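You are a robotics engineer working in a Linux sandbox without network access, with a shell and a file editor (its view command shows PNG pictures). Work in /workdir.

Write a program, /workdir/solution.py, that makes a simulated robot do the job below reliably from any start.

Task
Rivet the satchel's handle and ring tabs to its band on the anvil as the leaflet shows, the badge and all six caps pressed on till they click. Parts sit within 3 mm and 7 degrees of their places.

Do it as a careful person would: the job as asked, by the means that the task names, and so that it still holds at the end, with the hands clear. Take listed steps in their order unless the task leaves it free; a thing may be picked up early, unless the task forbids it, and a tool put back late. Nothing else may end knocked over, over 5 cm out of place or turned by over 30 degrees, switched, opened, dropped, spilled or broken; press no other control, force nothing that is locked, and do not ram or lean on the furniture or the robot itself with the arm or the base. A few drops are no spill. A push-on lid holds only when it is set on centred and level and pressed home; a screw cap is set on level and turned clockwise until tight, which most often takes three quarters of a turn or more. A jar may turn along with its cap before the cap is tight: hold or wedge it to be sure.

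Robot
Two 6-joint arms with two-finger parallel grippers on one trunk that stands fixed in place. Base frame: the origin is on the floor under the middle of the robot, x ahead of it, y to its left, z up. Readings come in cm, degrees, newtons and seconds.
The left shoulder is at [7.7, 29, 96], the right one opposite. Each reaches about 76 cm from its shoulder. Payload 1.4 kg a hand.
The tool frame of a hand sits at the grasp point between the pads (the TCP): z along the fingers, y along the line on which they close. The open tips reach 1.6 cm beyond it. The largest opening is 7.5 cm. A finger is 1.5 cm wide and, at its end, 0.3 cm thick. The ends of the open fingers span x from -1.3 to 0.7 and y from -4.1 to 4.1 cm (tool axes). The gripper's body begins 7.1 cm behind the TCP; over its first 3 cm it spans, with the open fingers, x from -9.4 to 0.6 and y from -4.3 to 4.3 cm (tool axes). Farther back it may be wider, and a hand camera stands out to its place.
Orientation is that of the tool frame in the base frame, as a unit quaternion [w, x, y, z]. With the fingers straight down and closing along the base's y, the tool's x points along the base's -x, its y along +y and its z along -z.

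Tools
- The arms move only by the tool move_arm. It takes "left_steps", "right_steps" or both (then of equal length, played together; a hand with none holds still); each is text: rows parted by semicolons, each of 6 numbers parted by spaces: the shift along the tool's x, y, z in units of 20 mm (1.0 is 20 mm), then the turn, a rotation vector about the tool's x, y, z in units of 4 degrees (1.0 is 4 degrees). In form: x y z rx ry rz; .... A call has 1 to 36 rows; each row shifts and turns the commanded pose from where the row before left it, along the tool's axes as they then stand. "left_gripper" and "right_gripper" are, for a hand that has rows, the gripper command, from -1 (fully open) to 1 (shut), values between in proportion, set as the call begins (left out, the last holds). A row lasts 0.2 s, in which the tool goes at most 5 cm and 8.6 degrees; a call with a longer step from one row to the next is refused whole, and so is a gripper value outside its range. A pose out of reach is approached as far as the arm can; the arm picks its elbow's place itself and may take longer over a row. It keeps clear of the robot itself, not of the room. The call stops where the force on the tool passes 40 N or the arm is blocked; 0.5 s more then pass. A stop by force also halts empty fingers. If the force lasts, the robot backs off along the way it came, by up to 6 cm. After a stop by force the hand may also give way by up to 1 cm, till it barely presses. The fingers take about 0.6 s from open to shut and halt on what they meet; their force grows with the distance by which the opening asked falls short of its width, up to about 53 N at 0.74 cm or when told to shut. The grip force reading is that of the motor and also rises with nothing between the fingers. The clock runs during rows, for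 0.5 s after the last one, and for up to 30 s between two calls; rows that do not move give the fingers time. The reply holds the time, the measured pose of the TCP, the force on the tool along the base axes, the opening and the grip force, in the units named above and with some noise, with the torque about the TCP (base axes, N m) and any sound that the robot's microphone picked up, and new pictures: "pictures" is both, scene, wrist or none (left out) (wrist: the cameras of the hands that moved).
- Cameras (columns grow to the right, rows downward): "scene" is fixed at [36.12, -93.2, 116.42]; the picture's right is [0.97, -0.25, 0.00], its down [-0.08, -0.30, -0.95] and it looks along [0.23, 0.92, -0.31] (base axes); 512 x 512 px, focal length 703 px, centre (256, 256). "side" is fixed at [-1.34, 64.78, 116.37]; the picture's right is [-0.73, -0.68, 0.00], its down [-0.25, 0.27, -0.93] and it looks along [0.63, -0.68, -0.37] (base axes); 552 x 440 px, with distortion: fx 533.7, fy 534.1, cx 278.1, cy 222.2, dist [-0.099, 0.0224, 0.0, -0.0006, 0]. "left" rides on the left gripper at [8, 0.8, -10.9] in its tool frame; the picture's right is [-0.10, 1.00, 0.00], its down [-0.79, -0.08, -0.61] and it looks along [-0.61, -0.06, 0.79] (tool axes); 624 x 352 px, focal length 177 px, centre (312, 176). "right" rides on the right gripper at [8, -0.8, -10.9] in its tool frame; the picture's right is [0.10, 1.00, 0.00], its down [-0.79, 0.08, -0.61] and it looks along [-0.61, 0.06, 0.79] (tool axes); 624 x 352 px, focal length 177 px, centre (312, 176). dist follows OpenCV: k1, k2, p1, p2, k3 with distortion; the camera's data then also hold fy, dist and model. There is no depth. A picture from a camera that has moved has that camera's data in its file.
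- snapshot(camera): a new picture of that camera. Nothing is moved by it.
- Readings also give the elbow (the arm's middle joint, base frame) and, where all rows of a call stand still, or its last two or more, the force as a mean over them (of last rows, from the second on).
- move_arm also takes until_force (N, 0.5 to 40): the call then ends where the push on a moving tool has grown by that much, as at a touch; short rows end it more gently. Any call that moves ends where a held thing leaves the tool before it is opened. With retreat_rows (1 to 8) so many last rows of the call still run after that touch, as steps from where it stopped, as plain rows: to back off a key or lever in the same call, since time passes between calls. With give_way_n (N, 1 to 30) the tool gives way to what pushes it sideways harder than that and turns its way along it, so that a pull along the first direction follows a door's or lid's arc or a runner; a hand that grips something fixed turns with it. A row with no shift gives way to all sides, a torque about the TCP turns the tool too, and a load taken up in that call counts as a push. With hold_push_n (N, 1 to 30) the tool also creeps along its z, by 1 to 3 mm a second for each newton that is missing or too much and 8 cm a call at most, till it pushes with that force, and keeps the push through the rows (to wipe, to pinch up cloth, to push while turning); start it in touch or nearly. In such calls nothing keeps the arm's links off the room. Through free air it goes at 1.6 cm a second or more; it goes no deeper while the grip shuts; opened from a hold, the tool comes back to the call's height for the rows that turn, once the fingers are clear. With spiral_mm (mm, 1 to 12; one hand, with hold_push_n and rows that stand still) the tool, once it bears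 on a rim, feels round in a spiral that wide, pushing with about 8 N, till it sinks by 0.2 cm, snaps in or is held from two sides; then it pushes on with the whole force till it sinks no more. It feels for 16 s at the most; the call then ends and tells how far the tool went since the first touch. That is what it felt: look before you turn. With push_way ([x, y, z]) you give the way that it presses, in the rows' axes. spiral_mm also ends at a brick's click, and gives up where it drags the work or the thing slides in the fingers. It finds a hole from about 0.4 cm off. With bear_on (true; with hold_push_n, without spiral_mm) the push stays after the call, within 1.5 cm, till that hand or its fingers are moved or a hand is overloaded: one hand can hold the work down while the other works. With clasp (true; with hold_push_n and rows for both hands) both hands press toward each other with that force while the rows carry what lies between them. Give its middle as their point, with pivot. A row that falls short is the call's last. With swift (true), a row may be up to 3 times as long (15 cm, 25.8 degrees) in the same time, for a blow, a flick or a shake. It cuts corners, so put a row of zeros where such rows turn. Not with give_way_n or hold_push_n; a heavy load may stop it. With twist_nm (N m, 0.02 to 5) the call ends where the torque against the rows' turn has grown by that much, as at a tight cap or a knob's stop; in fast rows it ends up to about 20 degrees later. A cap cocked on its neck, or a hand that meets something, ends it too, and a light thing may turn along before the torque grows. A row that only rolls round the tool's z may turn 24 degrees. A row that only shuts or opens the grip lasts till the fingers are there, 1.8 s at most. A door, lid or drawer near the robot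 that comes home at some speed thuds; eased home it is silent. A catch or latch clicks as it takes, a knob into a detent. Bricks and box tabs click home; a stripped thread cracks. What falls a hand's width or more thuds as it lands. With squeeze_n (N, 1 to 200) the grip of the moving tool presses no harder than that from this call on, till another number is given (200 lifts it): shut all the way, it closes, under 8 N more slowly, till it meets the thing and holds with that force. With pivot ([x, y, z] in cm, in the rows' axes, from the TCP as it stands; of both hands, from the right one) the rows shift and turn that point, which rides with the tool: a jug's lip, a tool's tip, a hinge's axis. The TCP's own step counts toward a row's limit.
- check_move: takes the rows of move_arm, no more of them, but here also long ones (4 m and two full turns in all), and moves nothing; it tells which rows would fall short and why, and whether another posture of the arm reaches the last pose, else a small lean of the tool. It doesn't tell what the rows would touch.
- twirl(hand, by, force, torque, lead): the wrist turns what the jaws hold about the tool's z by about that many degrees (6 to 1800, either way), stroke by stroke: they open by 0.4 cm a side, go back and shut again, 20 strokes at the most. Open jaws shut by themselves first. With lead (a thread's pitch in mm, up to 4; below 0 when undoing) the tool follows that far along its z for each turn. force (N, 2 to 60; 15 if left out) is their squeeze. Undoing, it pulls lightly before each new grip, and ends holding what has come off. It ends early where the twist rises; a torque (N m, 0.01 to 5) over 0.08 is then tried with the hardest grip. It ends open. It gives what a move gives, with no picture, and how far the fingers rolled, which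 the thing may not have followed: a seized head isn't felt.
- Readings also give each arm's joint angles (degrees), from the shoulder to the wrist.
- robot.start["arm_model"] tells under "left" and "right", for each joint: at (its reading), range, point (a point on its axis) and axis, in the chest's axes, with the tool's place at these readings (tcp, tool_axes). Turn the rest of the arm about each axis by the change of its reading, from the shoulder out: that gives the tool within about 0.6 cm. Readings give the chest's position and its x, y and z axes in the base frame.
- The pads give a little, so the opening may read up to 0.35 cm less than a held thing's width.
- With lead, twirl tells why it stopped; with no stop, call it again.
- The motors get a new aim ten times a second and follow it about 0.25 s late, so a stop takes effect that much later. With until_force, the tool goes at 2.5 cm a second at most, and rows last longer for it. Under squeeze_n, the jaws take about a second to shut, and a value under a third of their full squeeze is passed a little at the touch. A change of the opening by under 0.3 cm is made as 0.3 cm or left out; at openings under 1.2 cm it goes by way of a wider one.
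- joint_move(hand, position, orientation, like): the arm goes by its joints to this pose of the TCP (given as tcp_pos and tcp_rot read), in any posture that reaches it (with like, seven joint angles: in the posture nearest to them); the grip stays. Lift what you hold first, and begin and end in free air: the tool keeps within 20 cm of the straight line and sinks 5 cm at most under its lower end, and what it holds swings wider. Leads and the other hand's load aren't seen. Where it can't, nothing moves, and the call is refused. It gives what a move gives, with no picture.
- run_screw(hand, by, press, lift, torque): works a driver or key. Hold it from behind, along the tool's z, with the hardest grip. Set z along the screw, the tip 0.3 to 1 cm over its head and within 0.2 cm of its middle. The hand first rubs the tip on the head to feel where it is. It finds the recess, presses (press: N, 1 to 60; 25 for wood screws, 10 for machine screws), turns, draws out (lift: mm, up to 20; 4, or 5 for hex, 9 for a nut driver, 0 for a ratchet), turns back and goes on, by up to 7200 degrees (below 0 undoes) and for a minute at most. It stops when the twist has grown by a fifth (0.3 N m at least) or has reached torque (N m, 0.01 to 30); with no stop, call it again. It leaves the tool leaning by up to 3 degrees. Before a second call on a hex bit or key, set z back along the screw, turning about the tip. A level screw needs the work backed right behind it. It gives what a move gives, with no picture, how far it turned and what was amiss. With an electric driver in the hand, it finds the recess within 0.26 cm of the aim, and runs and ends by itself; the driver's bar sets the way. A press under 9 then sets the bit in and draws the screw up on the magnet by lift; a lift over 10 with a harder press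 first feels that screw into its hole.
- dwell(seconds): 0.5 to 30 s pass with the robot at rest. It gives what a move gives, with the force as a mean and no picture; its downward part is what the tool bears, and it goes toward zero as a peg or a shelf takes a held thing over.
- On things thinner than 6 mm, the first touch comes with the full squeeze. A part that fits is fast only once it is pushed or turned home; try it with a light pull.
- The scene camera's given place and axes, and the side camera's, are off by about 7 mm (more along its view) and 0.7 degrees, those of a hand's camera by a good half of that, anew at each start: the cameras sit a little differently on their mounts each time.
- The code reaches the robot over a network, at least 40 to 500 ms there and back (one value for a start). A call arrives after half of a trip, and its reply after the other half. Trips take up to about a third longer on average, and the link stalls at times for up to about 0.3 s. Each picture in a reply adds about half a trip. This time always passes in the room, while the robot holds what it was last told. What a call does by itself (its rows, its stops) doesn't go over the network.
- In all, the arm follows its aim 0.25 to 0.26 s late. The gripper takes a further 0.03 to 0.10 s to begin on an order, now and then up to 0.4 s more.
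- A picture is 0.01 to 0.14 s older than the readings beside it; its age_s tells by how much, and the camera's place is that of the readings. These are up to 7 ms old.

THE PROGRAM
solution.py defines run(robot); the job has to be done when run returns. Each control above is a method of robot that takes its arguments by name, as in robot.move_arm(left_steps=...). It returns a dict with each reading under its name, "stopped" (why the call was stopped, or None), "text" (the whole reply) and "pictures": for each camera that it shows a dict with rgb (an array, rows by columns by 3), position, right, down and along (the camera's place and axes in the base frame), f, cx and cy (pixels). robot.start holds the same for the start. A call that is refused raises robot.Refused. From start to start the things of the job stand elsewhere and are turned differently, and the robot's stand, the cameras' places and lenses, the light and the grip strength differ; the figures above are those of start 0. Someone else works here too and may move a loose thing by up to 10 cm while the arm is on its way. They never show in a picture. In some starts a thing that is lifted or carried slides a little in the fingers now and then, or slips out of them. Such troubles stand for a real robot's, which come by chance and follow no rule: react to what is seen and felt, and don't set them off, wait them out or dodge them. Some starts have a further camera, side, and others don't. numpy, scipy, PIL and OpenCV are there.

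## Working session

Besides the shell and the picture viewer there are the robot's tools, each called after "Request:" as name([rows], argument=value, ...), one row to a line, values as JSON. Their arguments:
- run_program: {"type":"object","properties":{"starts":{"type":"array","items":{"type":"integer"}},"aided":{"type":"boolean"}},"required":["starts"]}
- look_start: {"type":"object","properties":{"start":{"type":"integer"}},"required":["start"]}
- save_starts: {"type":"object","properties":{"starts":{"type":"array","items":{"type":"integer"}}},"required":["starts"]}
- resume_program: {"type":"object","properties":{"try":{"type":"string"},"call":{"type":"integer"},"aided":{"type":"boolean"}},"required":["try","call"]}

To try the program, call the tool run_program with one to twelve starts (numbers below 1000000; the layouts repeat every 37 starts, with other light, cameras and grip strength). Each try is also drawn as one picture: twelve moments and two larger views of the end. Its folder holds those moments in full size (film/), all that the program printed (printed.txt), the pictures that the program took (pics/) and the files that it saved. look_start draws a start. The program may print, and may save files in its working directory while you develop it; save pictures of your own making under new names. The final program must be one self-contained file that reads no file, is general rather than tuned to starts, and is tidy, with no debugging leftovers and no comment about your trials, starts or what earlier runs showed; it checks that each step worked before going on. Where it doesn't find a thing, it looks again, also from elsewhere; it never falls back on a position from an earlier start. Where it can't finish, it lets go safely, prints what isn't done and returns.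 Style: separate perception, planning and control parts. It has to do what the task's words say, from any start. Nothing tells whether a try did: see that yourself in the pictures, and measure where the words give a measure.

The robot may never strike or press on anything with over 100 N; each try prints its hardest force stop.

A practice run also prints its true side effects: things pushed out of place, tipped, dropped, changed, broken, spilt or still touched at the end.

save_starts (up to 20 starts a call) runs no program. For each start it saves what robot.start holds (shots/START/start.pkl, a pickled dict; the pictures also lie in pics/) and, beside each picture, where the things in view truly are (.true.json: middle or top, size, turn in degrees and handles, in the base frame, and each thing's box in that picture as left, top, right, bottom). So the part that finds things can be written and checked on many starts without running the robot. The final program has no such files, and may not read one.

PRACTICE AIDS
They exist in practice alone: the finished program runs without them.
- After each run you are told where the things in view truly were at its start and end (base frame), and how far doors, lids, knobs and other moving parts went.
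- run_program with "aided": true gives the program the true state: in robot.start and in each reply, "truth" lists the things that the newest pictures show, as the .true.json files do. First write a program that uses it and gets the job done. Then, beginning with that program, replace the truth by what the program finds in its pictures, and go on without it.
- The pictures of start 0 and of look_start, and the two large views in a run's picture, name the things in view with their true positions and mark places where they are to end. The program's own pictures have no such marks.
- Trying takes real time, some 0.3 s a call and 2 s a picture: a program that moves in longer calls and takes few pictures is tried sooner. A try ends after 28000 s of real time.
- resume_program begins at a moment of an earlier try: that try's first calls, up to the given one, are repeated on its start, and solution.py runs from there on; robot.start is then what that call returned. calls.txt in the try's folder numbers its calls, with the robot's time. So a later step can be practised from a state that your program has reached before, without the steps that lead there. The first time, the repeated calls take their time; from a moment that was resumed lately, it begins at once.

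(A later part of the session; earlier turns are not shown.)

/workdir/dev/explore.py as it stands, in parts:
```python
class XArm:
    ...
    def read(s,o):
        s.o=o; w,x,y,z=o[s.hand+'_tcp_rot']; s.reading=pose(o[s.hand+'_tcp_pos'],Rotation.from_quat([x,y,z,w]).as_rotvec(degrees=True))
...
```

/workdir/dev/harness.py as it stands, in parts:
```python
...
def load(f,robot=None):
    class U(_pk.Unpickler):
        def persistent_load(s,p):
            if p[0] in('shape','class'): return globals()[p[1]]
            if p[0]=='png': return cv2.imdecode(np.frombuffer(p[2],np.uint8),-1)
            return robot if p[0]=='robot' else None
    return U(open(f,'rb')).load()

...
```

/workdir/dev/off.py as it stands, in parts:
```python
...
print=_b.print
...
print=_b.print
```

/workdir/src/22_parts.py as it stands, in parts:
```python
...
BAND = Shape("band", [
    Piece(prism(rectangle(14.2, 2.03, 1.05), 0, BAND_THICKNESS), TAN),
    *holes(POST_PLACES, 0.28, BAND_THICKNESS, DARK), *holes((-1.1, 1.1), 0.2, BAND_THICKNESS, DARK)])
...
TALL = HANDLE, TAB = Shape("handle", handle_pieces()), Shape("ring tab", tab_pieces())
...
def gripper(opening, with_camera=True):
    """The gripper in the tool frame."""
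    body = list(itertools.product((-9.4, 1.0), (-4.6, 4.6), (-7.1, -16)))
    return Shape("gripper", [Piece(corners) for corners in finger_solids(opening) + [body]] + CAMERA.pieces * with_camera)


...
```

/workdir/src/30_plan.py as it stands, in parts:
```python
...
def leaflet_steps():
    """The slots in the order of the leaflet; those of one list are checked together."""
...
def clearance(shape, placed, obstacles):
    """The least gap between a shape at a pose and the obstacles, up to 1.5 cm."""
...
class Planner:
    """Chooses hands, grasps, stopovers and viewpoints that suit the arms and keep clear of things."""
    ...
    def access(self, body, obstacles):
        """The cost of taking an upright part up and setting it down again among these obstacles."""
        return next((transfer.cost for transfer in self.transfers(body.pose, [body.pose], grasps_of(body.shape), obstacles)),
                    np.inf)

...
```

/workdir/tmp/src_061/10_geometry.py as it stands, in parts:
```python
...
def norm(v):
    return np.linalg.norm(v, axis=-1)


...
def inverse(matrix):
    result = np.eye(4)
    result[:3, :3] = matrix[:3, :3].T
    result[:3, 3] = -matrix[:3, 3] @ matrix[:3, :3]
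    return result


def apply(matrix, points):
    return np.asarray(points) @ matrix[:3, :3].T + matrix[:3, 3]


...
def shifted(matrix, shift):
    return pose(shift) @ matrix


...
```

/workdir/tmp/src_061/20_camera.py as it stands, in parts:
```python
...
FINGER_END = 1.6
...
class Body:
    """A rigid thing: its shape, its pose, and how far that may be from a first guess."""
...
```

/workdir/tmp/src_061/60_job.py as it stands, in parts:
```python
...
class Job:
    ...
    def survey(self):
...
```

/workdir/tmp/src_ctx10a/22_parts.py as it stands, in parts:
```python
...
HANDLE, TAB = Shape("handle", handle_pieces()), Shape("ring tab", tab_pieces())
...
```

```bash
cd /workdir && cat src/23_find.py
```

```text
def ramp(values, low, high):
    return np.clip((values - low) / (high - low), 0, 1)


# How much colours, given by their channels, look like a material, from 0 to 1.
MATERIALS = {
    "light": lambda c: ramp(c("grey"), 0, 1.1),
    "gold": lambda c: ramp(c("gold"), 0.08, 0.3),
    "brown": lambda c: ramp(c("gold"), -0.04, -0.15) * ramp(c("grey"), 0.75, 0.55) * ramp(c("red"), 0.03, 0.1),
    "orange": lambda c: ramp(c("red"), 0.16, 0.22) * ramp(c("grey"), 0.45, 0.65),
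    "wood": lambda c: ramp(abs(c("red") - 0.13), 0.1, 0.04) * ramp(c("gold"), -0.15, -0.05),
    "green": lambda c: ramp(c("red"), 0.0, -0.12) * ramp(c("gold"), 0.05, 0.2),
    "grey": lambda c: ramp(abs(c("red")), 0.07, 0.03) * ramp(c("grey"), 0.5, 0.75),
}


class Plan:
    """Looks down on the table: the views are laid out on a level of the bench, in cells of a fixed size."""

    def __init__(self, views, bench, screens=(), cell=0.2, low=(-27, -38), high=(30, 54)):
        self.views, self.bench, self.screens, self.cell, self.mosaics = views, bench, screens, cell, {}
        self.grid = np.stack(np.meshgrid(*(np.arange(a, b, cell) for a, b in zip(low, high))), -1)

    def mosaic(self, material, height):
        """How much each cell looks like the material. Near views count most, and those hardly in
        which a screen may hide the cell."""
        if (material, height) not in self.mosaics:
            points = apply(self.bench, np.dstack([self.grid, np.full(self.grid.shape[:2], height)]))
            total = weights = 0
            for view in self.views:
                pixels, trust = view.project(points), np.full_like(view.clear, 30)
                for body in self.screens:
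                    for piece in body.shape.solids:
                        fill(trust, view.project(apply(body.pose, piece.corners)))
                weight = sample(view.clear * trust, pixels, cv2.INTER_NEAREST) * norm(points - view.camera[:3, 3]) ** -3.0
                total = total + weight * MATERIALS[material](functools.partial(channel, view.values("rgb", pixels)))
                weights = weights + weight
            self.mosaics[material, height] = (total / np.maximum(weights, 1e-9)).astype(np.float32)
        return self.mosaics[material, height]

    def is_ours(self, place):
        """Whether a small part at this place belongs to the job, and not to the one beside it."""
        x, y, _ = apply(inverse(self.bench), place)
        return x > -23 and y < 33

    def peaks(self, material, height, least):
        """The places at this height that look more like the material than those round them, the best first."""
        likeness = cv2.GaussianBlur(self.mosaic(material, height), (0, 0), 0.8)
        tops = (likeness == cv2.dilate(likeness, np.ones((7, 7)))) & (likeness > least)
        cells = self.grid[tops][np.argsort(-likeness[tops])]
        return apply(self.bench, prism(cells, height))

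    def kernel(self, yaw, inside, reach):
        """A patch turned by yaw that averages over the cells where inside(along, across) holds."""
        ticks = np.arange(-int(reach / self.cell), int(reach / self.cell) + 1) * self.cell
        turned = (ticks + 1j * ticks[:, None]) * np.exp(-1j * np.radians(yaw))
        patch = inside(turned.real, turned.imag).astype(np.float32)
        return patch / patch.sum()

    def search(self, shape, level, count, known, stands=()):
        """The best (score, pose) pairs for a shape on this level, beside the known bodies and over the stands."""
        terms, yaws, reach = PATTERNS[shape]
        best, best_yaws = -np.inf, 0
        for yaw in yaws:
            scores = sum(weight * cv2.filter2D(self.mosaic(material, level + height), -1, self.kernel(yaw, inside, reach),
                                               borderType=cv2.BORDER_REPLICATE) for weight, material, height, inside in terms)
            best, best_yaws = np.maximum(best, scores), np.where(scores > best, yaw, best_yaws)
        taken = np.zeros(self.grid.shape[:2], np.uint8)
        for body in known:
            for piece in body.shape.solids:
                corners = apply(inverse(self.bench) @ body.pose, piece.corners)
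                fill(taken, (corners[:, :2] - self.grid[0, 0]) / self.cell)
        best, found = best - cv2.dilate(taken, np.ones((9, 9))), []
        for stand in stands:
            best -= norm(self.grid - apply(inverse(self.bench), stand.place)[:2]) > stand.shape.radius
        for _ in range(count):
            cell = np.unravel_index(best.argmax(), best.shape)
            found.append((best[cell], self.bench @ pose((*self.grid[cell], level), best_yaws[cell] * Z)))
            best[norm(self.grid - self.grid[cell]) < 2.5] = -np.inf
        return found


def box(half_length, half_width, x=0.0, y=0.0):
    return lambda along, across: (abs(along - x) < half_length) & (abs(across - y) < half_width)


def rim(inner, outer):
    return lambda along, across: box(*outer)(along, across) & ~box(*inner)(along, across)


def mirrored(inside):
    return lambda along, across: inside(abs(along), abs(across))


def round_posts(inner, outer):
    def inside(along, across):
        distance = np.hypot(abs(along[..., None] - POST_PLACES).min(-1), across)
        return (inner <= distance) & (distance < outer)
    return inside


# What each kind of thing looks like from above: its terms, each a weight, a material, a height
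# and a region; the yaws at which it may stand; and how far the terms reach.
PATTERNS = {
    ANVIL: ([(1, "light", 2.6, box(13.5, 0.9)), (-2, "light", 0.8, rim((14.2, 1.3), (15, 2.9))),
             (1, "light", 0.8, rim((15.3, 3.3), (16.3, 4.3)))], np.arange(20, 161, 2), 17),
    BLOCK: ([(1, "wood", 1.2, box(5.8, 7.8)), (-1, "wood", 1.2, rim((6.3, 8.3), (8, 10)))], np.arange(0, 180, 3), 13),
    BAND: ([(1, "orange", 0.3, box(14, 1.8)), (-1, "orange", 0.3, rim((14.4, 2.2), (15.6, 3.2)))],
           np.arange(-90, 90, 2), 16),
    STRIP: ([(-1, "light", 0.15, round_posts(0, 0.25)), (1, "light", 0.15, round_posts(0.45, 1.0)),
             (0.4, "grey", 0.15, box(13, 1.2)), (-0.3, "grey", 0.15, mirrored(box(8, 0.3, 0, 1.9)))],
            np.arange(-90, 90, 1.5), 14),
    HANDLE: ([(0.7, "brown", 0.3, mirrored(box(2.2, 1.0, 8.2))), (0.3, "brown", 4.6, box(2, 0.6)),
              (-0.7, "brown", 0.3, mirrored(lambda a, b: (a > 7) & rim((10.9, 1.5), (11.8, 2.4))(a, b)))],
             np.arange(0, 180, 3), 12.5),
    TAB: ([(0.6, "brown", 0.3, box(0.9, 0.9, 0.1)), (0.3, "gold", 2.7, box(0.2, 0.7, 1.6)),
           (0.3, "gold", 1.4, lambda a, b: box(0.2, 0.2, 1.6, 1.35)(a, abs(b))),
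           (-0.6, "brown", 0.3, lambda a, b: (a < 0.8) & rim((1.2, 1.3), (1.8, 1.9))(a, b))], np.arange(0, 360, 10), 2.7),
    BADGE: ([(0.5, "green", 0.75, box(0.55, 0.25)), (0.5, "gold", 0.6, mirrored(box(0.3, 0.35, 1.4))),
             (-0.5, "gold", 0.6, rim((2.1, 1.1), (2.5, 1.7)))], np.arange(0, 180, 7.5), 3.1),
}


FLAT = (1, 1, 0, 0, 0, 4)  # the spread of a thing that stands on a known level


def refine(body, views, blockers=(), reaches=(3, 2, 1.5), fewest=8):
    """Fits the body's pose to its outlines; returns the share of them that was found in place."""
    for reach in reaches:
        sightings = [trace(view, body, reach, blockers) for view in views]
        adjust(sightings, [body], tolerance=reach / 2.5)
    return match_of(sightings, fewest)


def refine_from(starts, body, views, blockers, spread, enough=0.75):
    """Fits the body's pose from each of the starts until one matches well; keeps the best."""
    best = (-1, None)
    for start in starts:
        body.pose = start
        body.expect(spread)
        best = max(best, (refine(body, views, blockers, (4, 3, 2, 1.5, 1.5)), body.pose), key=lambda pair: pair[0])
        if best[0] > enough:
            break
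    body.pose = best[1]
    return best[0]


def likely_poses(body, views, blockers, poses, axes, count=3):
    """Yields those of the poses, each shifted by up to 1.2 cm along two axes, that suit the views best."""
    shifts = np.array(list(itertools.product(np.arange(-12, 13) / 10, repeat=2))) @ axes
    scores, shown = np.zeros((2, len(poses), len(shifts)))
    for view in views:
        placed = outer_frame(view, body)
        inward = inverse(view.camera) @ placed @ inverse(body.pose)
        offsets = shifts @ inward[:3, :3].T
        for look, points, _, normals in outline_samples(view, body, blockers, spacing=2 + body.shape.radius / 4):
            steps = normals * np.maximum(0.06 * view.scale(apply(placed, points)), 1)[:, None]
            for k, each in enumerate(poses):
                pixels = view.pixels(apply(inward @ each, points) + offsets[:, None])
                inside, outside = (view.values(look.channel, pixels + k * steps, look.stitched) for k in (-1, 1))
                clear = sample(view.clear, pixels, cv2.INTER_NEAREST)
                scores[k] += np.sum(np.sqrt(ramp(contrast(look, inside, outside), 0.02, 0.3)) * clear, 1)
                shown[k] += clear.sum(1)
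    scores = scores / np.maximum(shown, 0.7 * shown.max() + 1) - 0.03 * norm(shifts)
    for _ in range(count):
        k, j = np.unravel_index(scores.argmax(), scores.shape)
        scores[max(k - 2, 0):k + 3, norm(shifts - shifts[j]) < 0.35] = -np.inf
        yield shifted(poses[k], shifts[j])


def refit(body, match_at, poses, axes, views, blockers, doubt):
    """Fits the body's pose from where it was, or from a likely pose if that matches better by
    more than the doubt; returns the match."""
    start = body.pose
    fits = [(match_at(start), body.pose)]
    if fits[0][0] < 1 - doubt:
        body.pose = start
        fits += [(match_at(each), body.pose) for each in list(likely_poses(body, views[:2], blockers, poses, axes))]
    match, body.pose = max(fits, key=lambda fit: fit[0] + doubt * (fit is fits[0]))
    body.fits = [round(float(f[0]), 2) for f in fits]  #D
    return match


def doubles(body, others):
    """Whether a post or cap has been fitted onto another brass part."""
    def overlaps(other):
        if other.shape in ROUND:
            return norm(other.middle - body.middle) < 0.6
        return other.shape in (TAB, BADGE) and other.shape.distance(apply(inverse(other.pose), [body.middle])) < 0.3

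    return body.shape in ROUND and any(overlaps(other) for other in others if other is not body and other.holder is None)


def refind(body, views, blockers):
    """Fits the pose of a standing part anew, also if it has been nudged; returns how well that matches."""
    spins = body.shape in ROUND and tilt_of(body.pose) % 140 < 40
    sweep = 0 if spins else min(50 / body.shape.radius, 20)

    def match_at(start):
        body.pose = start
        body.expect((0.15, 0.15, 0.1 if body.shape in ROUND else 0.02, 0, 0, sweep / 6))
        match = refine(body, views, blockers, (4, 3, 2, 1.5)) * (not doubles(body, blockers))
        return min(match, 0.2 + least_match([trace(view, body, 1.5, blockers) for view in views], body))

    poses = [nudged(body.pose, np.r_[0 * Z, turn * Z]) for turn in np.unique(np.linspace(-sweep, sweep, 15))]
    return refit(body, match_at, poses, np.array([X, Y]), views, blockers, 0.1)


PINCH = pose((0.1, 0, FINGER_END - 0.6))  # about where the pads hold a part

# How far a held part is expected to move from one picture to the next. A ring tab hardly turns,
# and it is often seen almost edge on, when it would look the same if it had.
PLAYS = {**dict.fromkeys(ROUND, (0.1, 0.03, 0.06, 1, 2, 0)),
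         **dict.fromkeys((STRIP, BAND, BADGE), (0.04, 0.02, 0.02, 0.3, 1.5, 0.3)),
         HANDLE: (0.04, 0.02, 0.02, 1.5, 1.5, 0.3), TAB: (0.04, 0.02, 0.03, 0.9, 0.45, 0.3)}


def track_shutting(body, view, blockers):
    """Fits the pose of a part that the fingers have just pushed into line, and that still stands."""
    if body.shape in ROUND:
        body.expect(PLAYS[body.shape])
    else:
        up = view.fingers[2, :3]
        ahead = unit(np.cross(Y, up))
        body.expect((0.1, 0.05, 0.01, 3 if body.shape in TALL else 0.3, 0.05, 1),
                    frame(PINCH[:3, 3], ahead, np.cross(up, ahead), up))
    refine(body, [view], blockers, (6, 4, 3, 2, 1.5) if body.shape in TALL else (3, 2, 1.5))


def track(body, view, blockers, first):
    """Fits the pose of a held part, also if it has turned between the fingers; it cannot have slid
    far from its first pose without dropping."""
    def slide():
        return apply(body.pose @ inverse(first), PINCH[:3, 3]) - PINCH[:3, 3]

    def match_at(start):
        body.pose = start
        body.expect(PLAYS[body.shape], None if body.shape in ROUND else PINCH)
        return refine(body, [view], blockers, (3, 2, 1.5)) - 0.3 * max(norm(slide()) - 0.3, 0)

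    if body.shape in ROUND:
        start, match = body.pose, match_of([trace(view, body, 1.5, blockers)])
        body.fits = [round(float(match), 2), round(float(match_at(start)), 2)]  #D
        if match_at(start) < max(match + 0.3, 0.75):
            body.pose = start
        return
    turns = [0] if body.shape is TAB else np.linspace(-1, 1, 21) * min(130 / body.shape.radius, 30)
    poses = [PINCH @ pose(turn=turn * Y) @ inverse(PINCH) @ shifted(body.pose, -slide()) for turn in turns]
    refit(body, match_at, poses, 0.6 * np.array([X, Z]), [view], blockers, 0.25)


def best_views(views, place, blockers, count, radius=0.55):
    """The views that show most of a small thing at this place, and largest."""
    probes = place + radius * np.array([X, -X, Y, -Y, Z, 0 * Z])
    merits = [np.mean(view.shows(probes) & ~hidden(view, probes, blockers)) ** 3 * view.scale(place)
              if view.shows(place) else 0 for view in views]
    return [views[i] for i in np.argsort(merits)[::-1][:count] if merits[i] > 0.3 * max(merits)]


BORE_PROBES = np.array([prism(circle(0.42), 0), prism(circle(0.1), 0)])


def silhouette(view, body):
    """The pixels round a small body, and how much of each it covers."""
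    middle = apply(body.pose, body.shape.middle)
    half = int(min(1.25 * view.scale(middle) * norm(view.rays(view.project(middle))) + 3, 60))
    corner = np.round(view.project(middle)) - half
    drawn = np.zeros((8 * half, 8 * half), np.uint8)
    for piece in body.shape.solids:
        fill(drawn, (view.project(apply(body.pose, piece.corners)) - corner + 0.5) * 4 - 0.5, 255)
    drawn = cv2.resize(drawn.astype(np.float32) / 255, None, None, 0.25, 0.25, cv2.INTER_AREA)
    return np.dstack(np.meshgrid(*[np.arange(2 * half)] * 2)) + corner, cv2.GaussianBlur(drawn, (0, 0), 0.8)


def bore_shows(view, cap):
    """How well a view should show a cap's bore, from 0 to 1."""
    facing = -unit(view.camera[:3, 3] - cap.place) @ cap.pose[:3, 2]
    return ramp(facing, 0.3, 0.55) * ramp(view.scale(cap.place), 6, 12) * view.shows(apply(cap.pose, BORE_PROBES)).all()


def bore_darkness(view, cap, shift):
    """How much darker than most of the rim round it a cap's bore is."""
    rim, bore = view.values("grey", view.project(apply(cap.pose, BORE_PROBES)) + shift)
    return 1 - bore.min() / max(np.percentile(rim, 20), 0.05)


def open_pixels(view, place, level, blockers):
    """The mask of a view's pixels that have nothing in front of a small part on this level, and not the floor behind it."""
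    pixels = np.argwhere(view.clear)[:, ::-1]
    pixels = pixels[norm(pixels - view.project(place)) < 2.5 * view.scale(place)]
    pixels = pixels[apply(inverse(view.eye.bench), view.on_level(pixels, TABLE))[:, 0] > TABLE_FRONT + 0.4]
    mask, origin, rays = np.zeros_like(view.clear), view.camera[:3, 3], unit(view.rays(pixels))
    if len(pixels):
        depths = np.minimum(norm(place - origin) - 0.3, (level + 0.3 - origin[2]) / np.minimum(rays[:, 2], -1e-3))
        mask[pixels[:, 1], pixels[:, 0]] = ~hidden(view, origin + rays * depths[:, None], blockers, 0.06)
    return mask


def gold_match(body, masks, play=0.25):
    """How well a gold body explains the gold round it, from about 1 down, in views that are given
    with the masks of their open pixels; each view may be off by the play."""
    misfit = total = 1e-6
    evidence = 0
    for view, mask in masks.items():
        pixels, drawn = silhouette(view, body)
        near, shift = cv2.dilate(drawn, np.ones((5, 5))) > 0.02, np.zeros(2)
        limit = play * view.scale(body.place)
        for step in (1, 1, 0):
            usable = sample(mask, pixels + shift) * near
            gold = ramp(view.values("gold", pixels + shift), 0.05, 0.43)
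            seen, modelled = (np.tensordot(usable * each + 1e-9, pixels) / np.sum(usable * each + 1e-9)
                              for each in (gold, drawn))
            shift = np.clip(shift + step * (seen - modelled), -limit, limit)
        misfit, total = misfit + np.sum(usable * (gold - drawn) ** 2), total + np.sum(usable * drawn ** 2)
        sharpness = body.shape is CAP and bore_shows(view, body)
        if sharpness:
            evidence += sharpness * np.clip(0.6 * (bore_darkness(view, body, shift) - 0.1 - 0.16 * sharpness), -0.08, 0.12)
    return 1 - misfit / total + np.clip(evidence, -0.15, 0.15)


# Each way that a post or cap can rest: the turn of its axis from upright, the height of its
# origin, and the point of its axis that looks like its middle.
RESTS = [(POST, 0, 0.0, 0.45), (POST, 106, 0.53, 0.5), (CAP, 0, 0.0, 0.45), (CAP, 90, 0.6, 0.45),
         (CAP, 180, 0.95, 0.45)]


def identify(place, level, views, blockers, rests=RESTS):
    """The post or cap, resting on this level, that best explains the gold at this place."""
    best, masks = (-np.inf, None), {view: open_pixels(view, place, level, blockers) for view in views}
    for shape, tilt, height, middle in rests:
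        options = []
        for yaw in np.arange(0, 360, 22.5) if tilt % 180 else [0]:
            guess = pose(turn=yaw * Z) @ pose(turn=tilt * Y)
            guess[:3, 3] = *(place - middle * guess[:3, 2])[:2], level + height
            options.append(Body(shape, guess, (1, 1, 0.03, 0, 0, 20 * (tilt % 180 > 0))))
        body = max(options, key=lambda option: gold_match(option, masks))
        refine(body, views, blockers, (2, 1.5, 1.5))
        best = max(best, (gold_match(body, masks) - 0.015 * (tilt > 0), body), key=lambda pair: pair[0])
    return best


def badge_likeness(badge, views):
    """How green a badge's face is and how brassy its back, in the views that show them; from 0 to 1."""
    total, weights = 0, 0.01
    for view in views:
        facing = unit(view.camera[:3, 3] - badge.middle) @ badge.pose[:3, 2]
        probes = apply(badge.pose, prism(circle(1, count=8) * (0.6, 0.2), 0.56 * (facing > 0)))
        colours = functools.partial(channel, view.values("rgb", view.project(probes)))
        green, gold = MATERIALS["green"](colours), MATERIALS["gold"](colours)
        total += facing ** 2 * np.mean(green if facing > 0 else gold * (1 - green))
        weights += facing ** 2
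    return total / weights


def identify_badge(flat, views, blockers):
    """The badge, on its pins, its edge or its face, that best explains the views over this level pose."""
    views, options = best_views(views, flat[:3, 3] + 0.5 * Z, blockers, 5), [(0, flat)]
    for roll in (19, -19, 90, -90, 180) if len(views) > 1 else ():
        badge = Body(OUTLINED_BADGE, flat)
        starts = [flat @ shifted(resting(BADGE, pose(turn=roll * X)), rise * Z) for rise in (0, 0.45)]
        match = refine_from(starts, badge, views, blockers, (1, 1, 0.3, 8, 8, 8), 0.88)
        options.append((match + 0.7 * badge_likeness(badge, views) - 0.55, badge.pose))
        print('     roll', roll, badge.place, 'tilt %.0f match %.2f like %.2f' % (tilt_of(badge.pose), match, badge_likeness(badge, views)))  #D
    score, best = max(options, key=lambda pair: pair[0])
    return score, Body(BADGE, best @ pose(turn=180 * (best[2, 1] < 0) * Z))  # always rolled the same way round


def identify_tab(guess, views, blockers):
    """The ring tab near this guess that best explains the views, and how well it does."""
    tab, views = Body(TAB, guess, FLAT), best_views(views, guess[:3, 3] + Z, blockers, 8, 1.3)
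    match = refine(tab, views, blockers, (4, 3, 2), 15) if views else 0
    if 0.35 < match < 0.75:
        match = refine_from([tab.pose @ pose(turn=yaw * Z) for yaw in (0, -20, 20)], tab, views, blockers, FLAT)
    twins = [other for other in blockers if other.shape is TAB and other.holder is None]
    return match * all(norm(other.middle - tab.middle) > 2 for other in twins), tab


def reidentify(body, views, blockers, supports):
    """What a small part turns out to be in these views, and how well that explains them."""
    lowest, under = apply(body.pose, body.shape.corners)[:, 2].min(), level_at(body.middle, supports)
    level = under if -0.1 < lowest - under < 0.7 else lowest
    if body.shape is BADGE:
        return identify_badge(pose((*body.middle[:2], level), heading(body.pose[:3, 0]) * Z), views, blockers)
    return identify(triangulate(views, np.r_[apply(body.pose, 0.45 * Z)[:2], level + 0.45]), level, views, blockers)


def level_at(place, supports):
    """The height of the top of whatever lies under this place."""
    level = TABLE
    for body in supports:
        inward = inverse(body.pose)
        for piece in body.shape.solids:
            start, end = apply(inward, [(*place[:2], TABLE + 10), (*place[:2], TABLE)])
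            level = max(level, TABLE + 10 * (1 - piece.crossed(start, end[None], 0)[0]))
    return TABLE + ANVIL_PLATE if abs(level - TABLE - 0.58) < 0.05 else level


def find_rivets(plan, supports, blockers, known):
    """The posts and caps that the plan shows besides the known ones; the surest first."""
    options = []
    for height in (0, 1.0, 2.1, 2.85):
        for place in plan.peaks("gold", height + 0.45, 0.22):
            levels = (level_at(place + step, supports) for step in 0.45 * np.array([0 * X, X, -X, Y, -Y]))
            level = next((level for level in levels if abs(level - TABLE - height) < 0.45), None)
            place[2] = (level or 0) + 0.45
            if level is None or not plan.is_ours(place) or any(
                    body.shape.distance(apply(inverse(body.pose), [place])) < 0.35 for body in (*known, *blockers)):
                continue
            seeing = best_views(plan.views, place, blockers, 6)
            if len(seeing) > 1:
                place = triangulate(seeing, place)
                if np.percentile([view.values("gold", view.project(place)) for view in seeing], 30) > 0.14:
                    options.append(identify(place, level, seeing, blockers))
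    found = []
    for score, body in sorted(options, key=lambda pair: -pair[0]):
        if score > 0.45 and all(norm((body.middle - other.middle)[:2]) > 0.95 for other in (*known, *found)):
            body.certainty = score
            found.append(body)
    print('rivets', [describe((b.certainty, b)) for b in found])  #D
    return found


def triangulate(views, place):
    """Moves a place on its level to the middle of the gold that the views show round it."""
    ticks = np.linspace(-0.8, 0.8, 17)
    around = np.dstack([*np.meshgrid(ticks, ticks), np.zeros((17, 17))]).reshape(-1, 3)
    for _ in range(2):
        gold = np.mean([np.clip(view.values("gold", view.project(place + around)), 0, 0.4)
                        for view in views], 0)
        weight = np.maximum(gold - 0.5 * gold.max(), 0) + 1e-9
        place = place + weight @ around / weight.sum()
    return place
```

```bash
cd /workdir && cat src/24_scene.py src/25_scene.py src/26_survey.py
```

```text
def fit_fingers(eye, views):
    """Finds where the fingers are in the camera's axes, from their dark outlines."""
    fingers = Body(None, np.eye(4), [0.4] * 3 + [0.25] * 3)
    fingers.holder = eye
    for reach in (10, 6, 3, 2, 1.5):
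        sightings = []
        for view in views:
            view.clear = np.ones_like(view.clear)
            fingers.shape = Shape("fingers", [Piece(solid, DARK) for solid in finger_solids(view.opening)[:4]])
            sightings.append(trace(view, fingers, reach))
            sightings[-1].noise = np.where(sightings[-1].points[:, 2] > -3, sightings[-1].noise, np.inf)
        adjust(sightings, [fingers], tolerance=reach / 2.5)
    eye.grip = eye.grip @ fingers.pose
    for view in views:
        view.update()
        view.balance()


class Scene:
    """What is known to be where: fixtures, loose parts, and the parts already in their places."""

    def __init__(self):
        self.anvil = None
        self.fixtures, self.loose, self.placed = [], [], []
        self.hints = []  # places where a missing part may be
        self.ghosts = {}  # small parts that a close look has not borne out, with their scores

    @property
    def bench(self):
        """The frame of the table: under the anvil's middle, x away from the front edge, y along the anvil."""
        return self.anvil.pose @ pose(turn=-90 * Z)

    def bodies(self, *excepted):
        return [body for body in self.fixtures + self.loose + self.placed if body not in excepted]

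    def standing(self, *excepted):
        return [body for body in self.bodies(*excepted) if body.holder is None]

    def supports(self):
        """The things on which a small part may lie."""
        return [self.anvil] + [body for body in self.standing() if body.shape in (BLOCK, RACK, STRIP, BAND)]

    def top(self):
        """The height that nothing on the table reaches, also if a large part has gone astray."""
        return max(TABLE + (8 if self.lacks_tall() else 4), *(body.top for body in self.standing()))

    def lacks_tall(self):
        return any(self.missing(shape) for shape in (HANDLE, STRIP, BAND))

    def count(self, *shapes):
        return sum(body.shape in shapes for body in self.loose + self.placed)

    def missing(self, shape):
        return max(LARGE_PARTS.get(shape, [len(POST_PLACES)])[0] - self.count(shape), 0)

    def complete(self):
        return not any(self.missing(shape) for shape in (*LARGE_PARTS, *ROUND))

    def doubtful(self):
        """The small parts that need a close look: a fallen badge, the caps, and all but the clear, upright posts."""
        return [body for body in self.loose if body.certainty < (
            0.8 if body.shape is POST and tilt_of(body.pose) < 35 and self.count(POST) <= len(POST_PLACES) else np.inf)]

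    def forget(self, body):
        for bodies in (self.loose, self.placed):
            if body in bodies:
                bodies.remove(body)

    def on_anvil(self, along=0.0, height=0.0, yaw=0.0):
        return self.anvil.pose @ pose((along, 0, ANVIL_TOP + height), yaw * Z)


class Watch:
    """The views of one approach, fitted together with everything that they show."""

    def __init__(self, scene, unsure=()):
        self.scene, self.views, self.sightings = scene, [], []
        self.free = scene.standing(scene.anvil, *unsure)
        for body in self.free:
            body.expect((0.12, 0.12, 0, 0, 0, 0 if body.shape in ROUND else 0.4))

    def add(self, view):
        blockers = self.scene.bodies()
        shown = [self.scene.anvil] + [
            body for body in self.free if body.holder is None and (
                body.shape.radius > 5 or view.shows(body.place) and view.scale(body.place) > 5.5)]
        self.views.append(view)
        for reach in (3, 2, 1.5):
            fresh = [trace(view, body, reach, blockers) for body in shown]
            fresh = [s for s in fresh if np.isfinite(s.noise).sum() > max(0.4 * len(s.points), 2)]
            shown = [sighting.body for sighting in fresh]
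            seen = [body for body in self.free if any(s.body is body for s in self.sightings + fresh)]
            adjust(self.sightings + fresh, seen, self.views, tolerance=reach / 2.5)
        self.sightings += fresh
        for body in seen:
            if body not in self.scene.placed:
                body.pose = body.guess
        return view


# How many there are of each of the larger parts, and the levels on which to look for them,
# each with the thing that can hold a part there.
ON_TABLE, ON_BLOCK, ON_RACK = (0, None), (BLOCK_TOP, BLOCK), (RACK_TOP, RACK)
LARGE_PARTS = {BAND: (1, [ON_RACK, ON_TABLE, ON_BLOCK]), STRIP: (1, [ON_RACK, ON_TABLE, ON_BLOCK]),
               HANDLE: (1, [ON_TABLE]), BADGE: (1, [(STAND_TOP, STAND), ON_TABLE, (ANVIL_TOP + 0.45, BAND)]),
               TAB: (2, [ON_TABLE, ON_BLOCK])}

# The least sum of pattern score and outline match at which a thing counts as found.
MERITS = {ANVIL: 1.0, BLOCK: 1.2, BAND: 1.3, STRIP: 1.0, HANDLE: 1.0, BADGE: 1.3, TAB: 1.0}


def find_large(plan, shape, levels, scene):
    """The thing of this shape that the plan shows best, besides the known ones; None if there is none."""
    for level, holder in levels:
        stands = [body for body in scene.fixtures + scene.placed if body.shape is holder]
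        if holder in (BLOCK, BAND) and not stands:
            continue
        known = [body for body in scene.standing(*scene.fixtures) if body.top > TABLE + level + 0.1]
        merits = {}
        for score, guess in plan.search(shape, level, 12 if shape is TAB else 3, known, stands):
            if score < 0.2 or shape is BADGE and not plan.is_ours(guess[:3, 3]):
                continue
            if shape is BADGE and holder is not STAND:
                score, body = identify_badge(guess, plan.views, scene.bodies())
                merits[body], body.certainty = MERITS[BADGE] + score - 0.45, score
            elif shape is TAB:
                match, body = identify_tab(guess, plan.views, scene.bodies())
                merits[body] = score + match
                if match > 0.75:
                    break
            else:
                body = Body(shape, guess, FLAT)
                merits[body] = score + refine(body, plan.views, scene.bodies(), (4, 3, 2), 8 + shape.radius ** 2)
        print('  cand', shape.name, level, [(b.place[:2].round(), round(float(m), 2)) for b, m in merits.items() if m > 0.8])  #D
        if merits and max(merits.values()) > MERITS[shape]:
            return max(merits, key=merits.get)
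        scene.hints += [body.place for body in merits if merits[body] > MERITS[shape] - 0.12]
    return None


def find_stand(body, views, scene):
    """Adds the rack or stand on which a part was found, if it is not known yet."""
    shape, height, sides = {BADGE: (STAND, STAND_TOP, [0]), BAND: (RACK, RACK_TOP, [-3.25, 3.25])}[body.shape]
    if body.place[2] > TABLE + 1 and all(other.shape is not shape for other in scene.fixtures):
        stands = [Body(shape, body.pose @ pose((0, side, -height)), FLAT) for side in sides]
        scene.fixtures.append(max(stands, key=lambda stand: refine(stand, views, scene.bodies(), (4, 3, 2))))


def find_missing_parts(scene, plan):
    for shape, (_, levels) in LARGE_PARTS.items():
        for _ in range(scene.missing(shape)):
            for body in filter(None, [find_large(plan, shape, levels, scene)]):
                scene.loose.append(body)
                if shape in (BADGE, BAND):
                    find_stand(body, plan.views, scene)


def find_missing_rivets(scene, plan):
    missing = scene.missing(POST) + scene.missing(CAP)
    if missing:
        known = [body for body in (*scene.standing(), *scene.ghosts) if body.shape in ROUND]
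        blockers = [body for body in scene.standing() if body.shape not in ROUND]
        scene.loose += find_rivets(plan, scene.supports(), blockers, known)[:missing]


def calibrate_on(bodies, views, blockers, reaches, marks=(), spots=()):
    """Fits the eyes' errors, the views and the bodies together."""
    eyes = list({view.eye: 0 for view in views})
    for reach in reaches:
        outlines = [trace(view, body, reach, blockers, noise=1) for view in views for body in bodies
                    if body.shape.radius > 5 or view.shows(body.place) and view.scale(body.place) > 6]
        adjust([*spots, *outlines], [*bodies, *marks], views, eyes, tolerance=reach / 3)


def read_scene(views):
    """Calibrates the eyes on the views of a first survey, and finds the larger things on the table."""
    scene = Scene()
    for eye in {view.eye: 0 for view in views}:
        fit_fingers(eye, [view for view in views if view.eye is eye])
    marks, spots = calibrate_on_spots(views)
    scene.anvil = find_large(Plan(views, pose(TABLE * Z), (), 0.25, (22, -36), (76, 42)), ANVIL, [ON_TABLE], scene)
    if scene.anvil is None:
        raise Trouble("the anvil is not to be seen")
    scene.fixtures.append(scene.anvil)
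    for view in views:
        view.eye.bench = scene.bench
        view.balance()
    calibrate_on([scene.anvil], views, [], (3, 2, 1.5), marks, spots)
    plan = Plan(views, scene.bench, [scene.anvil])
    scene.fixtures += filter(None, [find_large(plan, BLOCK, [ON_TABLE], scene)])
    find_missing_parts(scene, plan)
    calibrate_on([body for body in scene.bodies() if body.shape.radius > 5 and body.shape is not RACK],
                 views, scene.bodies(), (2, 1.5), marks, spots)
    for body in scene.loose:
        refine(body, views, scene.bodies(), (2, 1.5))
    return scene


def recalibrate(scene, views):
    """Improves the eyes' errors with everything that has been found since the first survey."""
    bodies = [body for body in scene.bodies() if body.shape not in (RACK, STAND) and tilt_of(body.pose) < 5]
    for body in bodies:
        body.expect((1, 1, 0, 0, 0, 0 if body.shape in ROUND else 4))
    calibrate_on(bodies, views, scene.bodies(), (2, 1.5))


# How far a part that was put in its place may be from there: across, up and tilted.
LEEWAY = {POST: (0.25, 0.3, 8.5), CAP: (0.25, 0.2, 14), BADGE: (0.27, 0.15, 8), TAB: (0.25, 0.3, 7),
          STRIP: (0.5, 0.55, 8), BAND: (0.4, 0.45, 6), HANDLE: (0.4, 0.45, 6)}
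YAW_LEEWAY = 4.5


def measure(body, home, views, blockers):
    """Fits the pose of a part that should be at home; tells whether it is there at all."""
    tilt = {POST: 15, CAP: 10, BADGE: 10, TAB: 5}.get(body.shape, 3)
    spread = (0.3, 0.3, 0.1 if body.shape is POST else 0.3, tilt, tilt, 0 if body.shape in ROUND else tilt)
    match = refine_from([shifted(home, height * Z) for height in (0, 0.5, 1.0)], body, views, blockers, spread, 0.6)
    body.match = match  #D
    doubtful = body.shape is BADGE or body.shape is POST and not sits_well(body, home, [0 * Z])
    return match > (0.62 if body.shape is BADGE else 0.5 if doubtful else 0.33)


def sits_well(body, home, ends):
    """Whether a part is near enough to its home, also at these ends of it."""
    across, up, tilt = LEEWAY[body.shape]
    misses = apply(body.pose, ends) - apply(home, ends)
    return (norm(misses[:, :2]).max() < across and misses[:, 2].max() < up and tilt_of(body.pose) < tilt
            and (body.shape in ROUND or abs(twist_between(home, body.pose)[5]) < YAW_LEEWAY))


def measure_level(body, home, views, blockers):
    """Fits the pose of a part that is known to have the height and tilt of its home, if it shows well."""
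    body.pose = levelled(body.pose, home)
    body.expect((0.2, 0.2, 0, 0, 0, 0 if body.shape in ROUND else 2))
    if refine(body, views, blockers, (2, 1.5)) < 0.35:
        body.pose = body.guess


def measure_swivel(body, home, views, blockers):
    """Fits the pose of a part that is fast at the origin of its home; returns how far it is turned
    from that, or infinity if it is not to be seen."""
    starts = [home @ pose(turn=yaw * Z) for yaw in (0, -10, 10, -20, 20, -32, 32, -45, 45)]
    match = refine_from(starts, body, views, blockers, (0.1, 0.1, 0.1, 2, 2, 5), 0.8)
    body.match = match  #D
    return abs(twist_between(home, body.pose)[5]) if match > 0.33 else np.inf


def gleams(post, views):
    """Whether the upper half of a standing post is gold in all the views that show it well."""
    shaft = post.place + np.outer(np.linspace(0.65, 1.25, 5), Z)
    for view in views:
        if view.shows(shaft).all() and view.scale(post.place) > 8:
            asides = np.outer(np.linspace(-0.25, 0.25, 11), unit(np.cross(post.place - view.camera[:3, 3], Z)))
            print('  gleam %.2f' % view.values("gold", view.project(shaft + asides[:, None])).mean(1).max(), end='')  #D
            if view.values("gold", view.project(shaft + asides[:, None])).mean(1).max() < 0.2:
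                return False
    return True
```

```bash
cd /workdir && cat > tmp/a4.py <<'E'
exec(open('/workdir/dev/off.py').read())
import re
for run in sorted(glob.glob('/workdir/runs/06*')):
    T=open(run+'/log.txt').read()
    out=[]
    for m in re.finditer(r"## (\d+) move_arm \{'squeeze_n': (30|50), ",T):
        n=int(m.group(1)); f=run+'/v/%04d.pkl'%n
        if not os.path.exists(f): continue
        S=load(f); sc=S['sc']; v=S['v']
        P=[b for b in sc.placed if b.shape in (BAND,TAB,HANDLE)]
        if not P: continue
        tip=apply(v.fingers,FINGER_END*Z)
        b=min(sc.loose+sc.placed,key=lambda b:norm(b.middle-tip))
        if b in sc.placed: continue
        g=min((min(clearance(gripper(round(v.opening+1.2,1)),shifted(v.fingers,r*Z),[p]) for r in (0,.7,1.5)),p.shape.name) for p in P)
        if g[0]<0.9: out.append('%s@%d %s %.2f'%(b.shape.name,n,g[1],g[0]))
    print(run[-12:],out,flush=True)
E
sed -i '1a import os' tmp/a4.py; timeout 500 python3 tmp/a4.py; cat tmp/f5.py
```

```text
060_start159 []
060_start162 []
060_start169 []
060_start182 ['cap@835 handle 0.80']
061_start188 []
061_start196 []
061_start199 []
061_start200 ['cap@792 handle 0.65']
061_start206 ['cap@686 handle 0.56']
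061_start207 []
061_start208 ['cap@573 handle 0.61']
061_start210 []
061_start213 ['cap@710 handle 0.75']
061_start214 ['cap@630 handle 0.46']
061_start215 []
061_start216 ['cap@719 band 0.69']
062_start222 ['cap@664 handle 0.34']
062_start223 ['ring tab@666 band 0.55']
062_start224 []
062_start227 ['ring tab@416 band 0.24']
062_start228 []
062_start230 []
062_start232 []
062_start236 []
062_start238 ['ring tab@467 band 0.80']
062_start244 []
062_start250 []
062_start254 []
exec(open('/workdir/dev/off.py').read())
import time
slots=[s for st in leaflet_steps() for s in st]
def goals(sc,sh): return [g for s in slots if s.shape is sh for g in s.goals(sc)]
S=load('/workdir/runs/060_start169/survey.pkl'); sc=S['sc']; P=Planner(sc,list({v.eye:0 for v in S['V']}))
fin=[Body(s.shape,s.goals(sc)[0]) for s in slots if s.shape in (BAND,*TALL)]
h=next(b for b in sc.loose if b.shape is HANDLE); t0=time.time()
print(P.needs_moving(h,fin), P.beside_posts(Body(STRIP,np.eye(4)),sc.on_anvil()), -2.5*sc.anvil.pose[:3,1])
for t in itertools.islice(P.stopovers(h,goals(sc,HANDLE)),4): print(plan_text(h,t),heading(t.goal[:3,0]),clearance(HANDLE,t.goal,sc.standing(h)))
print(time.time()-t0)
for b in sc.loose:
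    if b.shape in (CAP,TAB) and b.place[0]>62:
        t=next(P.deliveries(b,goals(sc,b.shape)),None); s=next(P.stopovers(b,goals(sc,b.shape)),None); print(t and plan_text(b,t),'|',s and plan_text(b,s))
job=load('/workdir/runs/060_start162/end.pkl')['job']; sc=job.scene; P=job.planner; P.mishaps=[]
b=Body(CAP,pose((69.3,0.3,74))); sc.loose=[b]
g=[s for s in job.slots if not s.done][0].goals(sc)
for t in itertools.islice(P.deliveries(b,g),2): print('direct',plan_text(b,t),t.crowding)
for t in itertools.islice(P.stopovers(b,g),0,40,8): print(plan_text(b,t),t.eye.joints_for(t.start@t.grasp.fingers))
S=load('/workdir/runs/060_start159/survey.pkl'); sc=S['sc']; V=S['V']; P=Planner(sc,list({v.eye:0 for v in V}))
for v in V: v.balance()
dprint=print
t0=time.time(); find_missing_parts(sc,Plan(V,sc.bench,[sc.anvil])); print(time.time()-t0)
for b in sc.loose:
    if b.shape is TAB:
        t=next(P.deliveries(b,goals(sc,b.shape)),None); s=next(P.stopovers(b,goals(sc,b.shape)),None); print(b.place,heading(b.pose[:3,0]),t and plan_text(b,t),'|',s and plan_text(b,s))
```

```bash
cd /workdir && cat > tmp/a5.py <<'E'
exec(open('/workdir/dev/off.py').read())
import time,os
slots=[s for st in leaflet_steps() for s in st]
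def goals(sc,sh): return [g for s in slots if s.shape is sh for g in s.goals(sc)]
last={}
for f in sorted(glob.glob('/workdir/runs/0[4-6]*/survey.pkl')): last[int(f.split('start')[1].split('/')[0])%37]=f
for k,f in sorted(last.items()):
    if k%2!=int(sys.argv[1]): continue
    try: S=load(f); sc=S['sc']; P=Planner(sc,list({v.eye:0 for v in S['V']}))
    except Exception as e: print(k,'err',e); continue
    out=[]
    for b in sc.loose:
        if b.shape in TALL:
            early=itertools.takewhile(lambda s:s.shape is not b.shape,slots)
            fin=[Body(s.shape,s.goals(sc)[0]) for s in early if s.shape in (BAND,*TALL)]
            a0,a1=P.access(b,sc.fixtures),P.access(b,sc.fixtures+fin)
            if a1>a0+1 or a1>6: out.append('%s %s %.1f %.1f'%(b.shape.name,apply(inverse(sc.bench),b.place)[:2].round(1),a0,a1))
    print(k,f[14:26],out,flush=True)
E
(timeout 550 python3 tmp/a5.py 0 > tmp/o0.txt 2>&1 &  timeout 550 python3 tmp/a5.py 1 > tmp/o1.txt 2>&1; wait); sort -n tmp/o0.txt tmp/o1.txt
```

```text
0 062_start222 ['handle [17.2  4.1] 6.8 6.8']
1 062_start223 []
2 062_start224 []
3 061_start188 []
4 042_start4/s []
5 062_start227 ['handle [13.8  1. ] 7.8 7.8', 'ring tab [ 6.1 -3.6] 13.0 78.4']
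6 062_start228 []
7 047_start81/ []
8 062_start230 []
9 045_start9/s []
10 062_start232 []
11 061_start196 ['ring tab [22.2  4. ] 19.7 19.7']
12 049_start123 []
13 045_start13/ ['ring tab [19.4  0.4] 6.1 6.1']
14 062_start236 []
15 061_start200 []
16 062_start238 []
17 048_start54/ []
18 048_start55/ []
19 048_start56/ []
20 048_start57/ []
21 061_start206 ['ring tab [17.8  3.4] 7.0 7.0']
22 062_start244 []
23 061_start208 []
24 050_start61/ ['ring tab [-16.5  10.1] 8.8 8.8']
25 061_start210 []
26 050_start63/ []
27 050_start64/ ['handle [15.4 -1.4] 7.3 7.3']
28 062_start250 []
29 061_start214 []
30 061_start215 []
31 061_start216 ['ring tab [  6.6 -11. ] 4.9 8.5']
32 062_start254 ['ring tab [15.6 -0.1] 7.4 7.4']
33 057_start144 ['handle [20.1  5.4] 9.1 9.1']
34 060_start182 []
35 052_start72/ []
36 053_start110 []
```

```bash
cd /workdir && python3 tmp/a3.py "handle" | cut -c1-190; grep -h "RESULT ring tab" runs/06[12]*/dev.txt | cut -c30-100 | head -50
```

```text
057_start116 l w1.6 tilt 56->56 az -78->-90 -0.14  0.17 -0.91 | [ 0.1  -0.2   0.04] [-0.01  0.02 -0.02] [ 0.04 -0.01  0.06] q 0.57 []
057_start143 l w1.5 tilt 29->29 az -88->-90 -0.07  0.18 -0.87 | [0.12 0.02 0.06] [0.01 0.01 0.05] [-0.18  0.07 -0.19] q 0.83 []
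057_start144 l w1.6 tilt 41->41 az -87->-90 -0.05  0.27 -0.96 | [ 0.19 -0.12 -0.04] [-0.04 -0.03 -0.01] [-0.01 -0.02  0.01] q 0.67 []
060_start162 l w1.6 tilt 29->29 az -83->-90 -0.13  0.13 -1.01 | [ 0.11 -0.08  0.04] [-0.05 -0.08  0.02] [-0.01 -0.11 -0.02] q 0.73 []
060_start182 r w1.5 tilt 9->9 az 94->90 -0.09 -0.06 -0.8  | [0.1  0.06 0.01] [-0.01  0.    0.  ] [-0.08 -0.03 -0.03] q 0.66 []
061_start188 r w1.6 tilt 38->38 az 90->90 -0.27 -0.43 -0.37 | [0.28 0.1  0.28] [-0.1   0.09  0.03] [-0.03  0.02 -0.01] q 0.74 []
061_start196 l w1.6 tilt 33->33 az -89->-90  0.11  0.09 -0.86 | [ 0.18  0.03 -0.04] [-0.05 -0.05 -0.01] [ 0.12 -0.1   0.13] q 0.74 []
061_start199 l w1.5 tilt 29->29 az -83->-90 -0.   -0.07 -0.37 | [0.16 0.02 0.02] [-0.06 -0.03  0.18] [ 0.1  -0.04  0.11] q 0.74 []
061_start200 l w1.5 tilt 21->21 az -96->-90 -0.14  0.27 -1.09 | [ 0.12  0.08 -0.13] [-0.06  0.01  0.06] [ 0.03 -0.04  0.02] q 0.70 []
061_start206 r w1.5 tilt 16->16 az 90->90  0.06 -0.02 -0.35 | [0.07 0.   0.01] [-0.09  0.03  0.06] [-0.12 -0.08  0.08] q 0.71 []
061_start208 l w1.5 tilt 20->20 az -43->-90 -0.1   0.19 -0.86 | [-0.04 -0.1  -0.28] [ 0.01 -0.06  0.15] [ 0.04 -0.01 -0.04] q 0.69 []
061_start210 r w1.5 tilt 36->36 az 39->45 -0.13 -0.15 -0.81 | [-0.03  0.14  0.09] [ 0.01 -0.11  0.01] [0.   0.01 0.  ] q 0.74 []
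061_start213 r w1.6 tilt 48->48 az 84->90 -0.2  -0.31 -0.73 | [0.15 0.16 0.  ] [ 0.05 -0.08  0.04] [0.04 0.02 0.07] q 0.70 []
061_start214 r w1.6 tilt 37->37 az 77->90 -0.02  0.01 -0.4  | [ 0.09 -0.06 -0.16] [-0.03  0.07  0.08] [0.04 0.16 0.05] q 0.70 []
061_start215 l w1.5 tilt 9->9 az -103->-90 -0.12 -0.   -0.8  | [ 0.06  0.03 -0.11] [-0.04 -0.01  0.01] [-0.07  0.06  0.02] q 0.79 []
061_start216 l w1.6 tilt 47->47 az -87->-90  0.02  0.16 -1.03 | [0.15 0.03 0.  ] [-0.05 -0.15 -0.01] [ 0.15 -0.15  0.23] q 0.70 []
062_start222 l w1.6 tilt 47->47 az -108->-90 -0.04  0.06 -0.79 | [ 0.05 -0.08  0.07] [0.02 0.03 0.02] [ 0.05 -0.05  0.08] q 0.71 []
062_start223 l w1.5 tilt 21->21 az -79->-90 -0.22  0.14 -0.95 | [ 0.09 -0.03 -0.01] [-0.09 -0.02  0.02] [ 0.   -0.02  0.01] q 0.68 []
062_start224 l w1.5 tilt 29->29 az -81->-90 -0.05  0.2  -0.92 | [ 0.09 -0.09 -0.07] [-0.04 -0.1   0.1 ] [ 0.17 -0.04  0.14] q 0.71 []
062_start228 l w1.5 tilt 18->18 az 58->-90  0.09 -0.01 -0.68 | [-0.03  0.   -0.09] [0.   0.01 0.02] [-0.05  0.   -0.04] q 0.78 []
062_start230 r w1.5 tilt 33->33 az 107->91 -0.13 -0.25 -0.58 | [ 0.09 -0.11  0.13] [-0.1   0.   -0.02] [ 0.    0.02 -0.04] q 0.66 []
062_start232 l w1.5 tilt 38->38 az -70->-90 -0.14  0.24 -0.66 | [ 0.06 -0.13 -0.12] [-0.05  0.06  0.03] [0.   0.   0.01] q 0.69 []
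062_start236 l w1.5 tilt 29->29 az -83->-90 -0.01  0.22 -0.93 | [ 0.11  0.01 -0.04] [-0.03 -0.02  0.03] [-0.06 -0.03 -0.03] q 0.81 []
062_start238 l w1.5 tilt 12->12 az -79->-91 -0.13 -0.09 -0.42 | [0.04 0.01 0.01] [ 0.06  0.04 -0.02] [0.02 0.   0.03] q 0.60 []
062_start244 r w1.5 tilt 26->26 az 65->90 -0.12 -0.13 -0.79 | [0.17 0.15 0.04] [0.04 0.   0.12] [0.08 0.08 0.04] q 0.80 []
062_start254 l w1.6 tilt 29->29 az -88->-90 -0.07 -0.1  -0.57 | [ 0.1  -0.08  0.08] [0.02 0.04 0.03] [-0.04  0.01 -0.13] q 0.77 []
 q 0.80 [ 0.02  0.   -0.    0.44 -0.23 -0.59] None call 427
 q 0.82 [-0.02  0.09  0.01 -0.53  0.12 -0.29] None call 453
 q 0.80 [ 0.01 -0.03 -0.   -0.33  0.76 -0.62] None call 433
 q 0.81 [-0.02  0.05  0.02 -0.27  0.27  0.95] None call 477
 q 0.79 [-0.05  0.06  0.01  0.1  -0.22  0.33] None call 413
 q 0.80 [-0.03 -0.07 -0.01 -0.12  0.13  0.3 ] None call 438
 q 0.80 [ 0.07 -0.07 -0.    0.34 -0.3  -0.46] None call 533
 q 0.83 [ 0.03 -0.04  0.01 -0.16 -0.13  0.61] None call 588
 q 0.66 [-0.03 -0.04  0.02 -0.03  1.44  0.09] None call 587
 q 0.75 [ 0.01 -0.09  0.   -0.02  0.91 -2.1 ] None call 613
 q 0.75 [ 0.05 -0.03 -0.02  0.33  0.59 -0.41] None call 505
 q 0.81 [-0.05 -0.03  0.    0.19  0.93  0.69] None call 467
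 q 0.79 [ 0.05 -0.01  0.01  0.36  0.18  0.93] None call 493
 q 0.92 [ 0.02  0.02 -0.01 -1.34 -1.11 -0.72] None call 467
 q 0.75 [-0.03 -0.11  0.03 -0.7   0.03  0.85] None call 494
 q 0.78 [ 0.06  0.05 -0.    0.32  1.36  0.42] None call 475
 q 0.85 [-0.04  0.02  0.01 -0.09 -0.36  3.19] None call 528
 q 0.80 [-0.05 -0.02 -0.02  0.09  0.31  0.48] None call 449
 q 0.77 [ 0.06 -0.01  0.02 -0.35  0.68  0.78] None call 482
 q 0.83 [-0.01  0.05  0.02  0.09 -0.04  1.19] None call 425
 q 0.76 [ 0.03 -0.01  0.03 -0.21  0.01 -0.09] None call 451
 q 0.85 [ 0.04  0.03  0.02 -0.03  0.61 -0.72] None call 514
 q 0.83 [-0.05 -0.07  0.02 -0.01 -0.42  0.86] None call 576
 q 0.79 [ 0.1  -0.   -0.01 -0.11 -0.74 -0.07] None call 537
 q 0.81 [-0.04 -0.04 -0.01  0.06 -0.45  1.49] None call 568
 q 0.81 [ 0.04  0.    0.01  0.24  0.05 -0.77] None call 685
 q 0.80 [ 0.07 -0.04  0.06 -0.34 -0.41  0.55] None call 710
 q 0.82 [ 0.07 -0.09  0.    0.32 -0.85  0.01] None call 434
 q 0.77 [ 0.09 -0.03  0.07  0.08 -2.24 -0.15] None call 460
 q 0.82 [-0.01  0.05 -0.   -0.4   0.42 -0.32] None call 408
 q 0.19 [-0.05  0.15  0.51 -2.74 10.13 -5.57] None call 478
 q 0.80 [-0.06  0.02 -0.01  0.21  0.53  1.44] None call 468
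 q 0.74 [ 0.01  0.08  0.04 -0.18 -0.58  0.67] None call 494
 q 0.81 [-0.02  0.03  0.01  0.21  0.1   0.01] None call 771
 q 0.77 [-0.1  -0.06  0.04 -0.27 -0.24  0.29] None call 797
 q 0.76 [-0.11  0.01 -0.03  0.19 -0.53  0.22] None call 512
 q 0.78 [-0.03 -0.01  0.03 -0.37 -0.31 -0.44] None call 538
 q 0.86 [-0.05 -0.05 -0.01 -0.44 -0.    0.49] None call 413
 q 0.80 [-0.02 -0.06 -0.02 -0.01 -0.22  0.82] None call 438
 q 0.80 [ 0.08  0.04  0.02  0.05 -0.06 -0.21] None call 456
 q 0.74 [ 0.   -0.05  0.03 -0.13 -0.94  0.09] None call 502
 q 0.73 [ 0.09  0.11  0.    0.25 -1.17 -1.06] None call 472
 q 0.76 [ 0.04 -0.06  0.03 -0.26 -1.12 -0.03] None call 499
 q 0.13 [ 0.2  -0.22  0.82 -1.48  0.24  3.34] None call 448
 q 0.78 [-0.04  0.01  0.01 -0.18  0.41  0.55] None call 527
 q 0.76 [ 0.03  0.05  0.04  0.2  -0.78  1.1 ] None call 553
```

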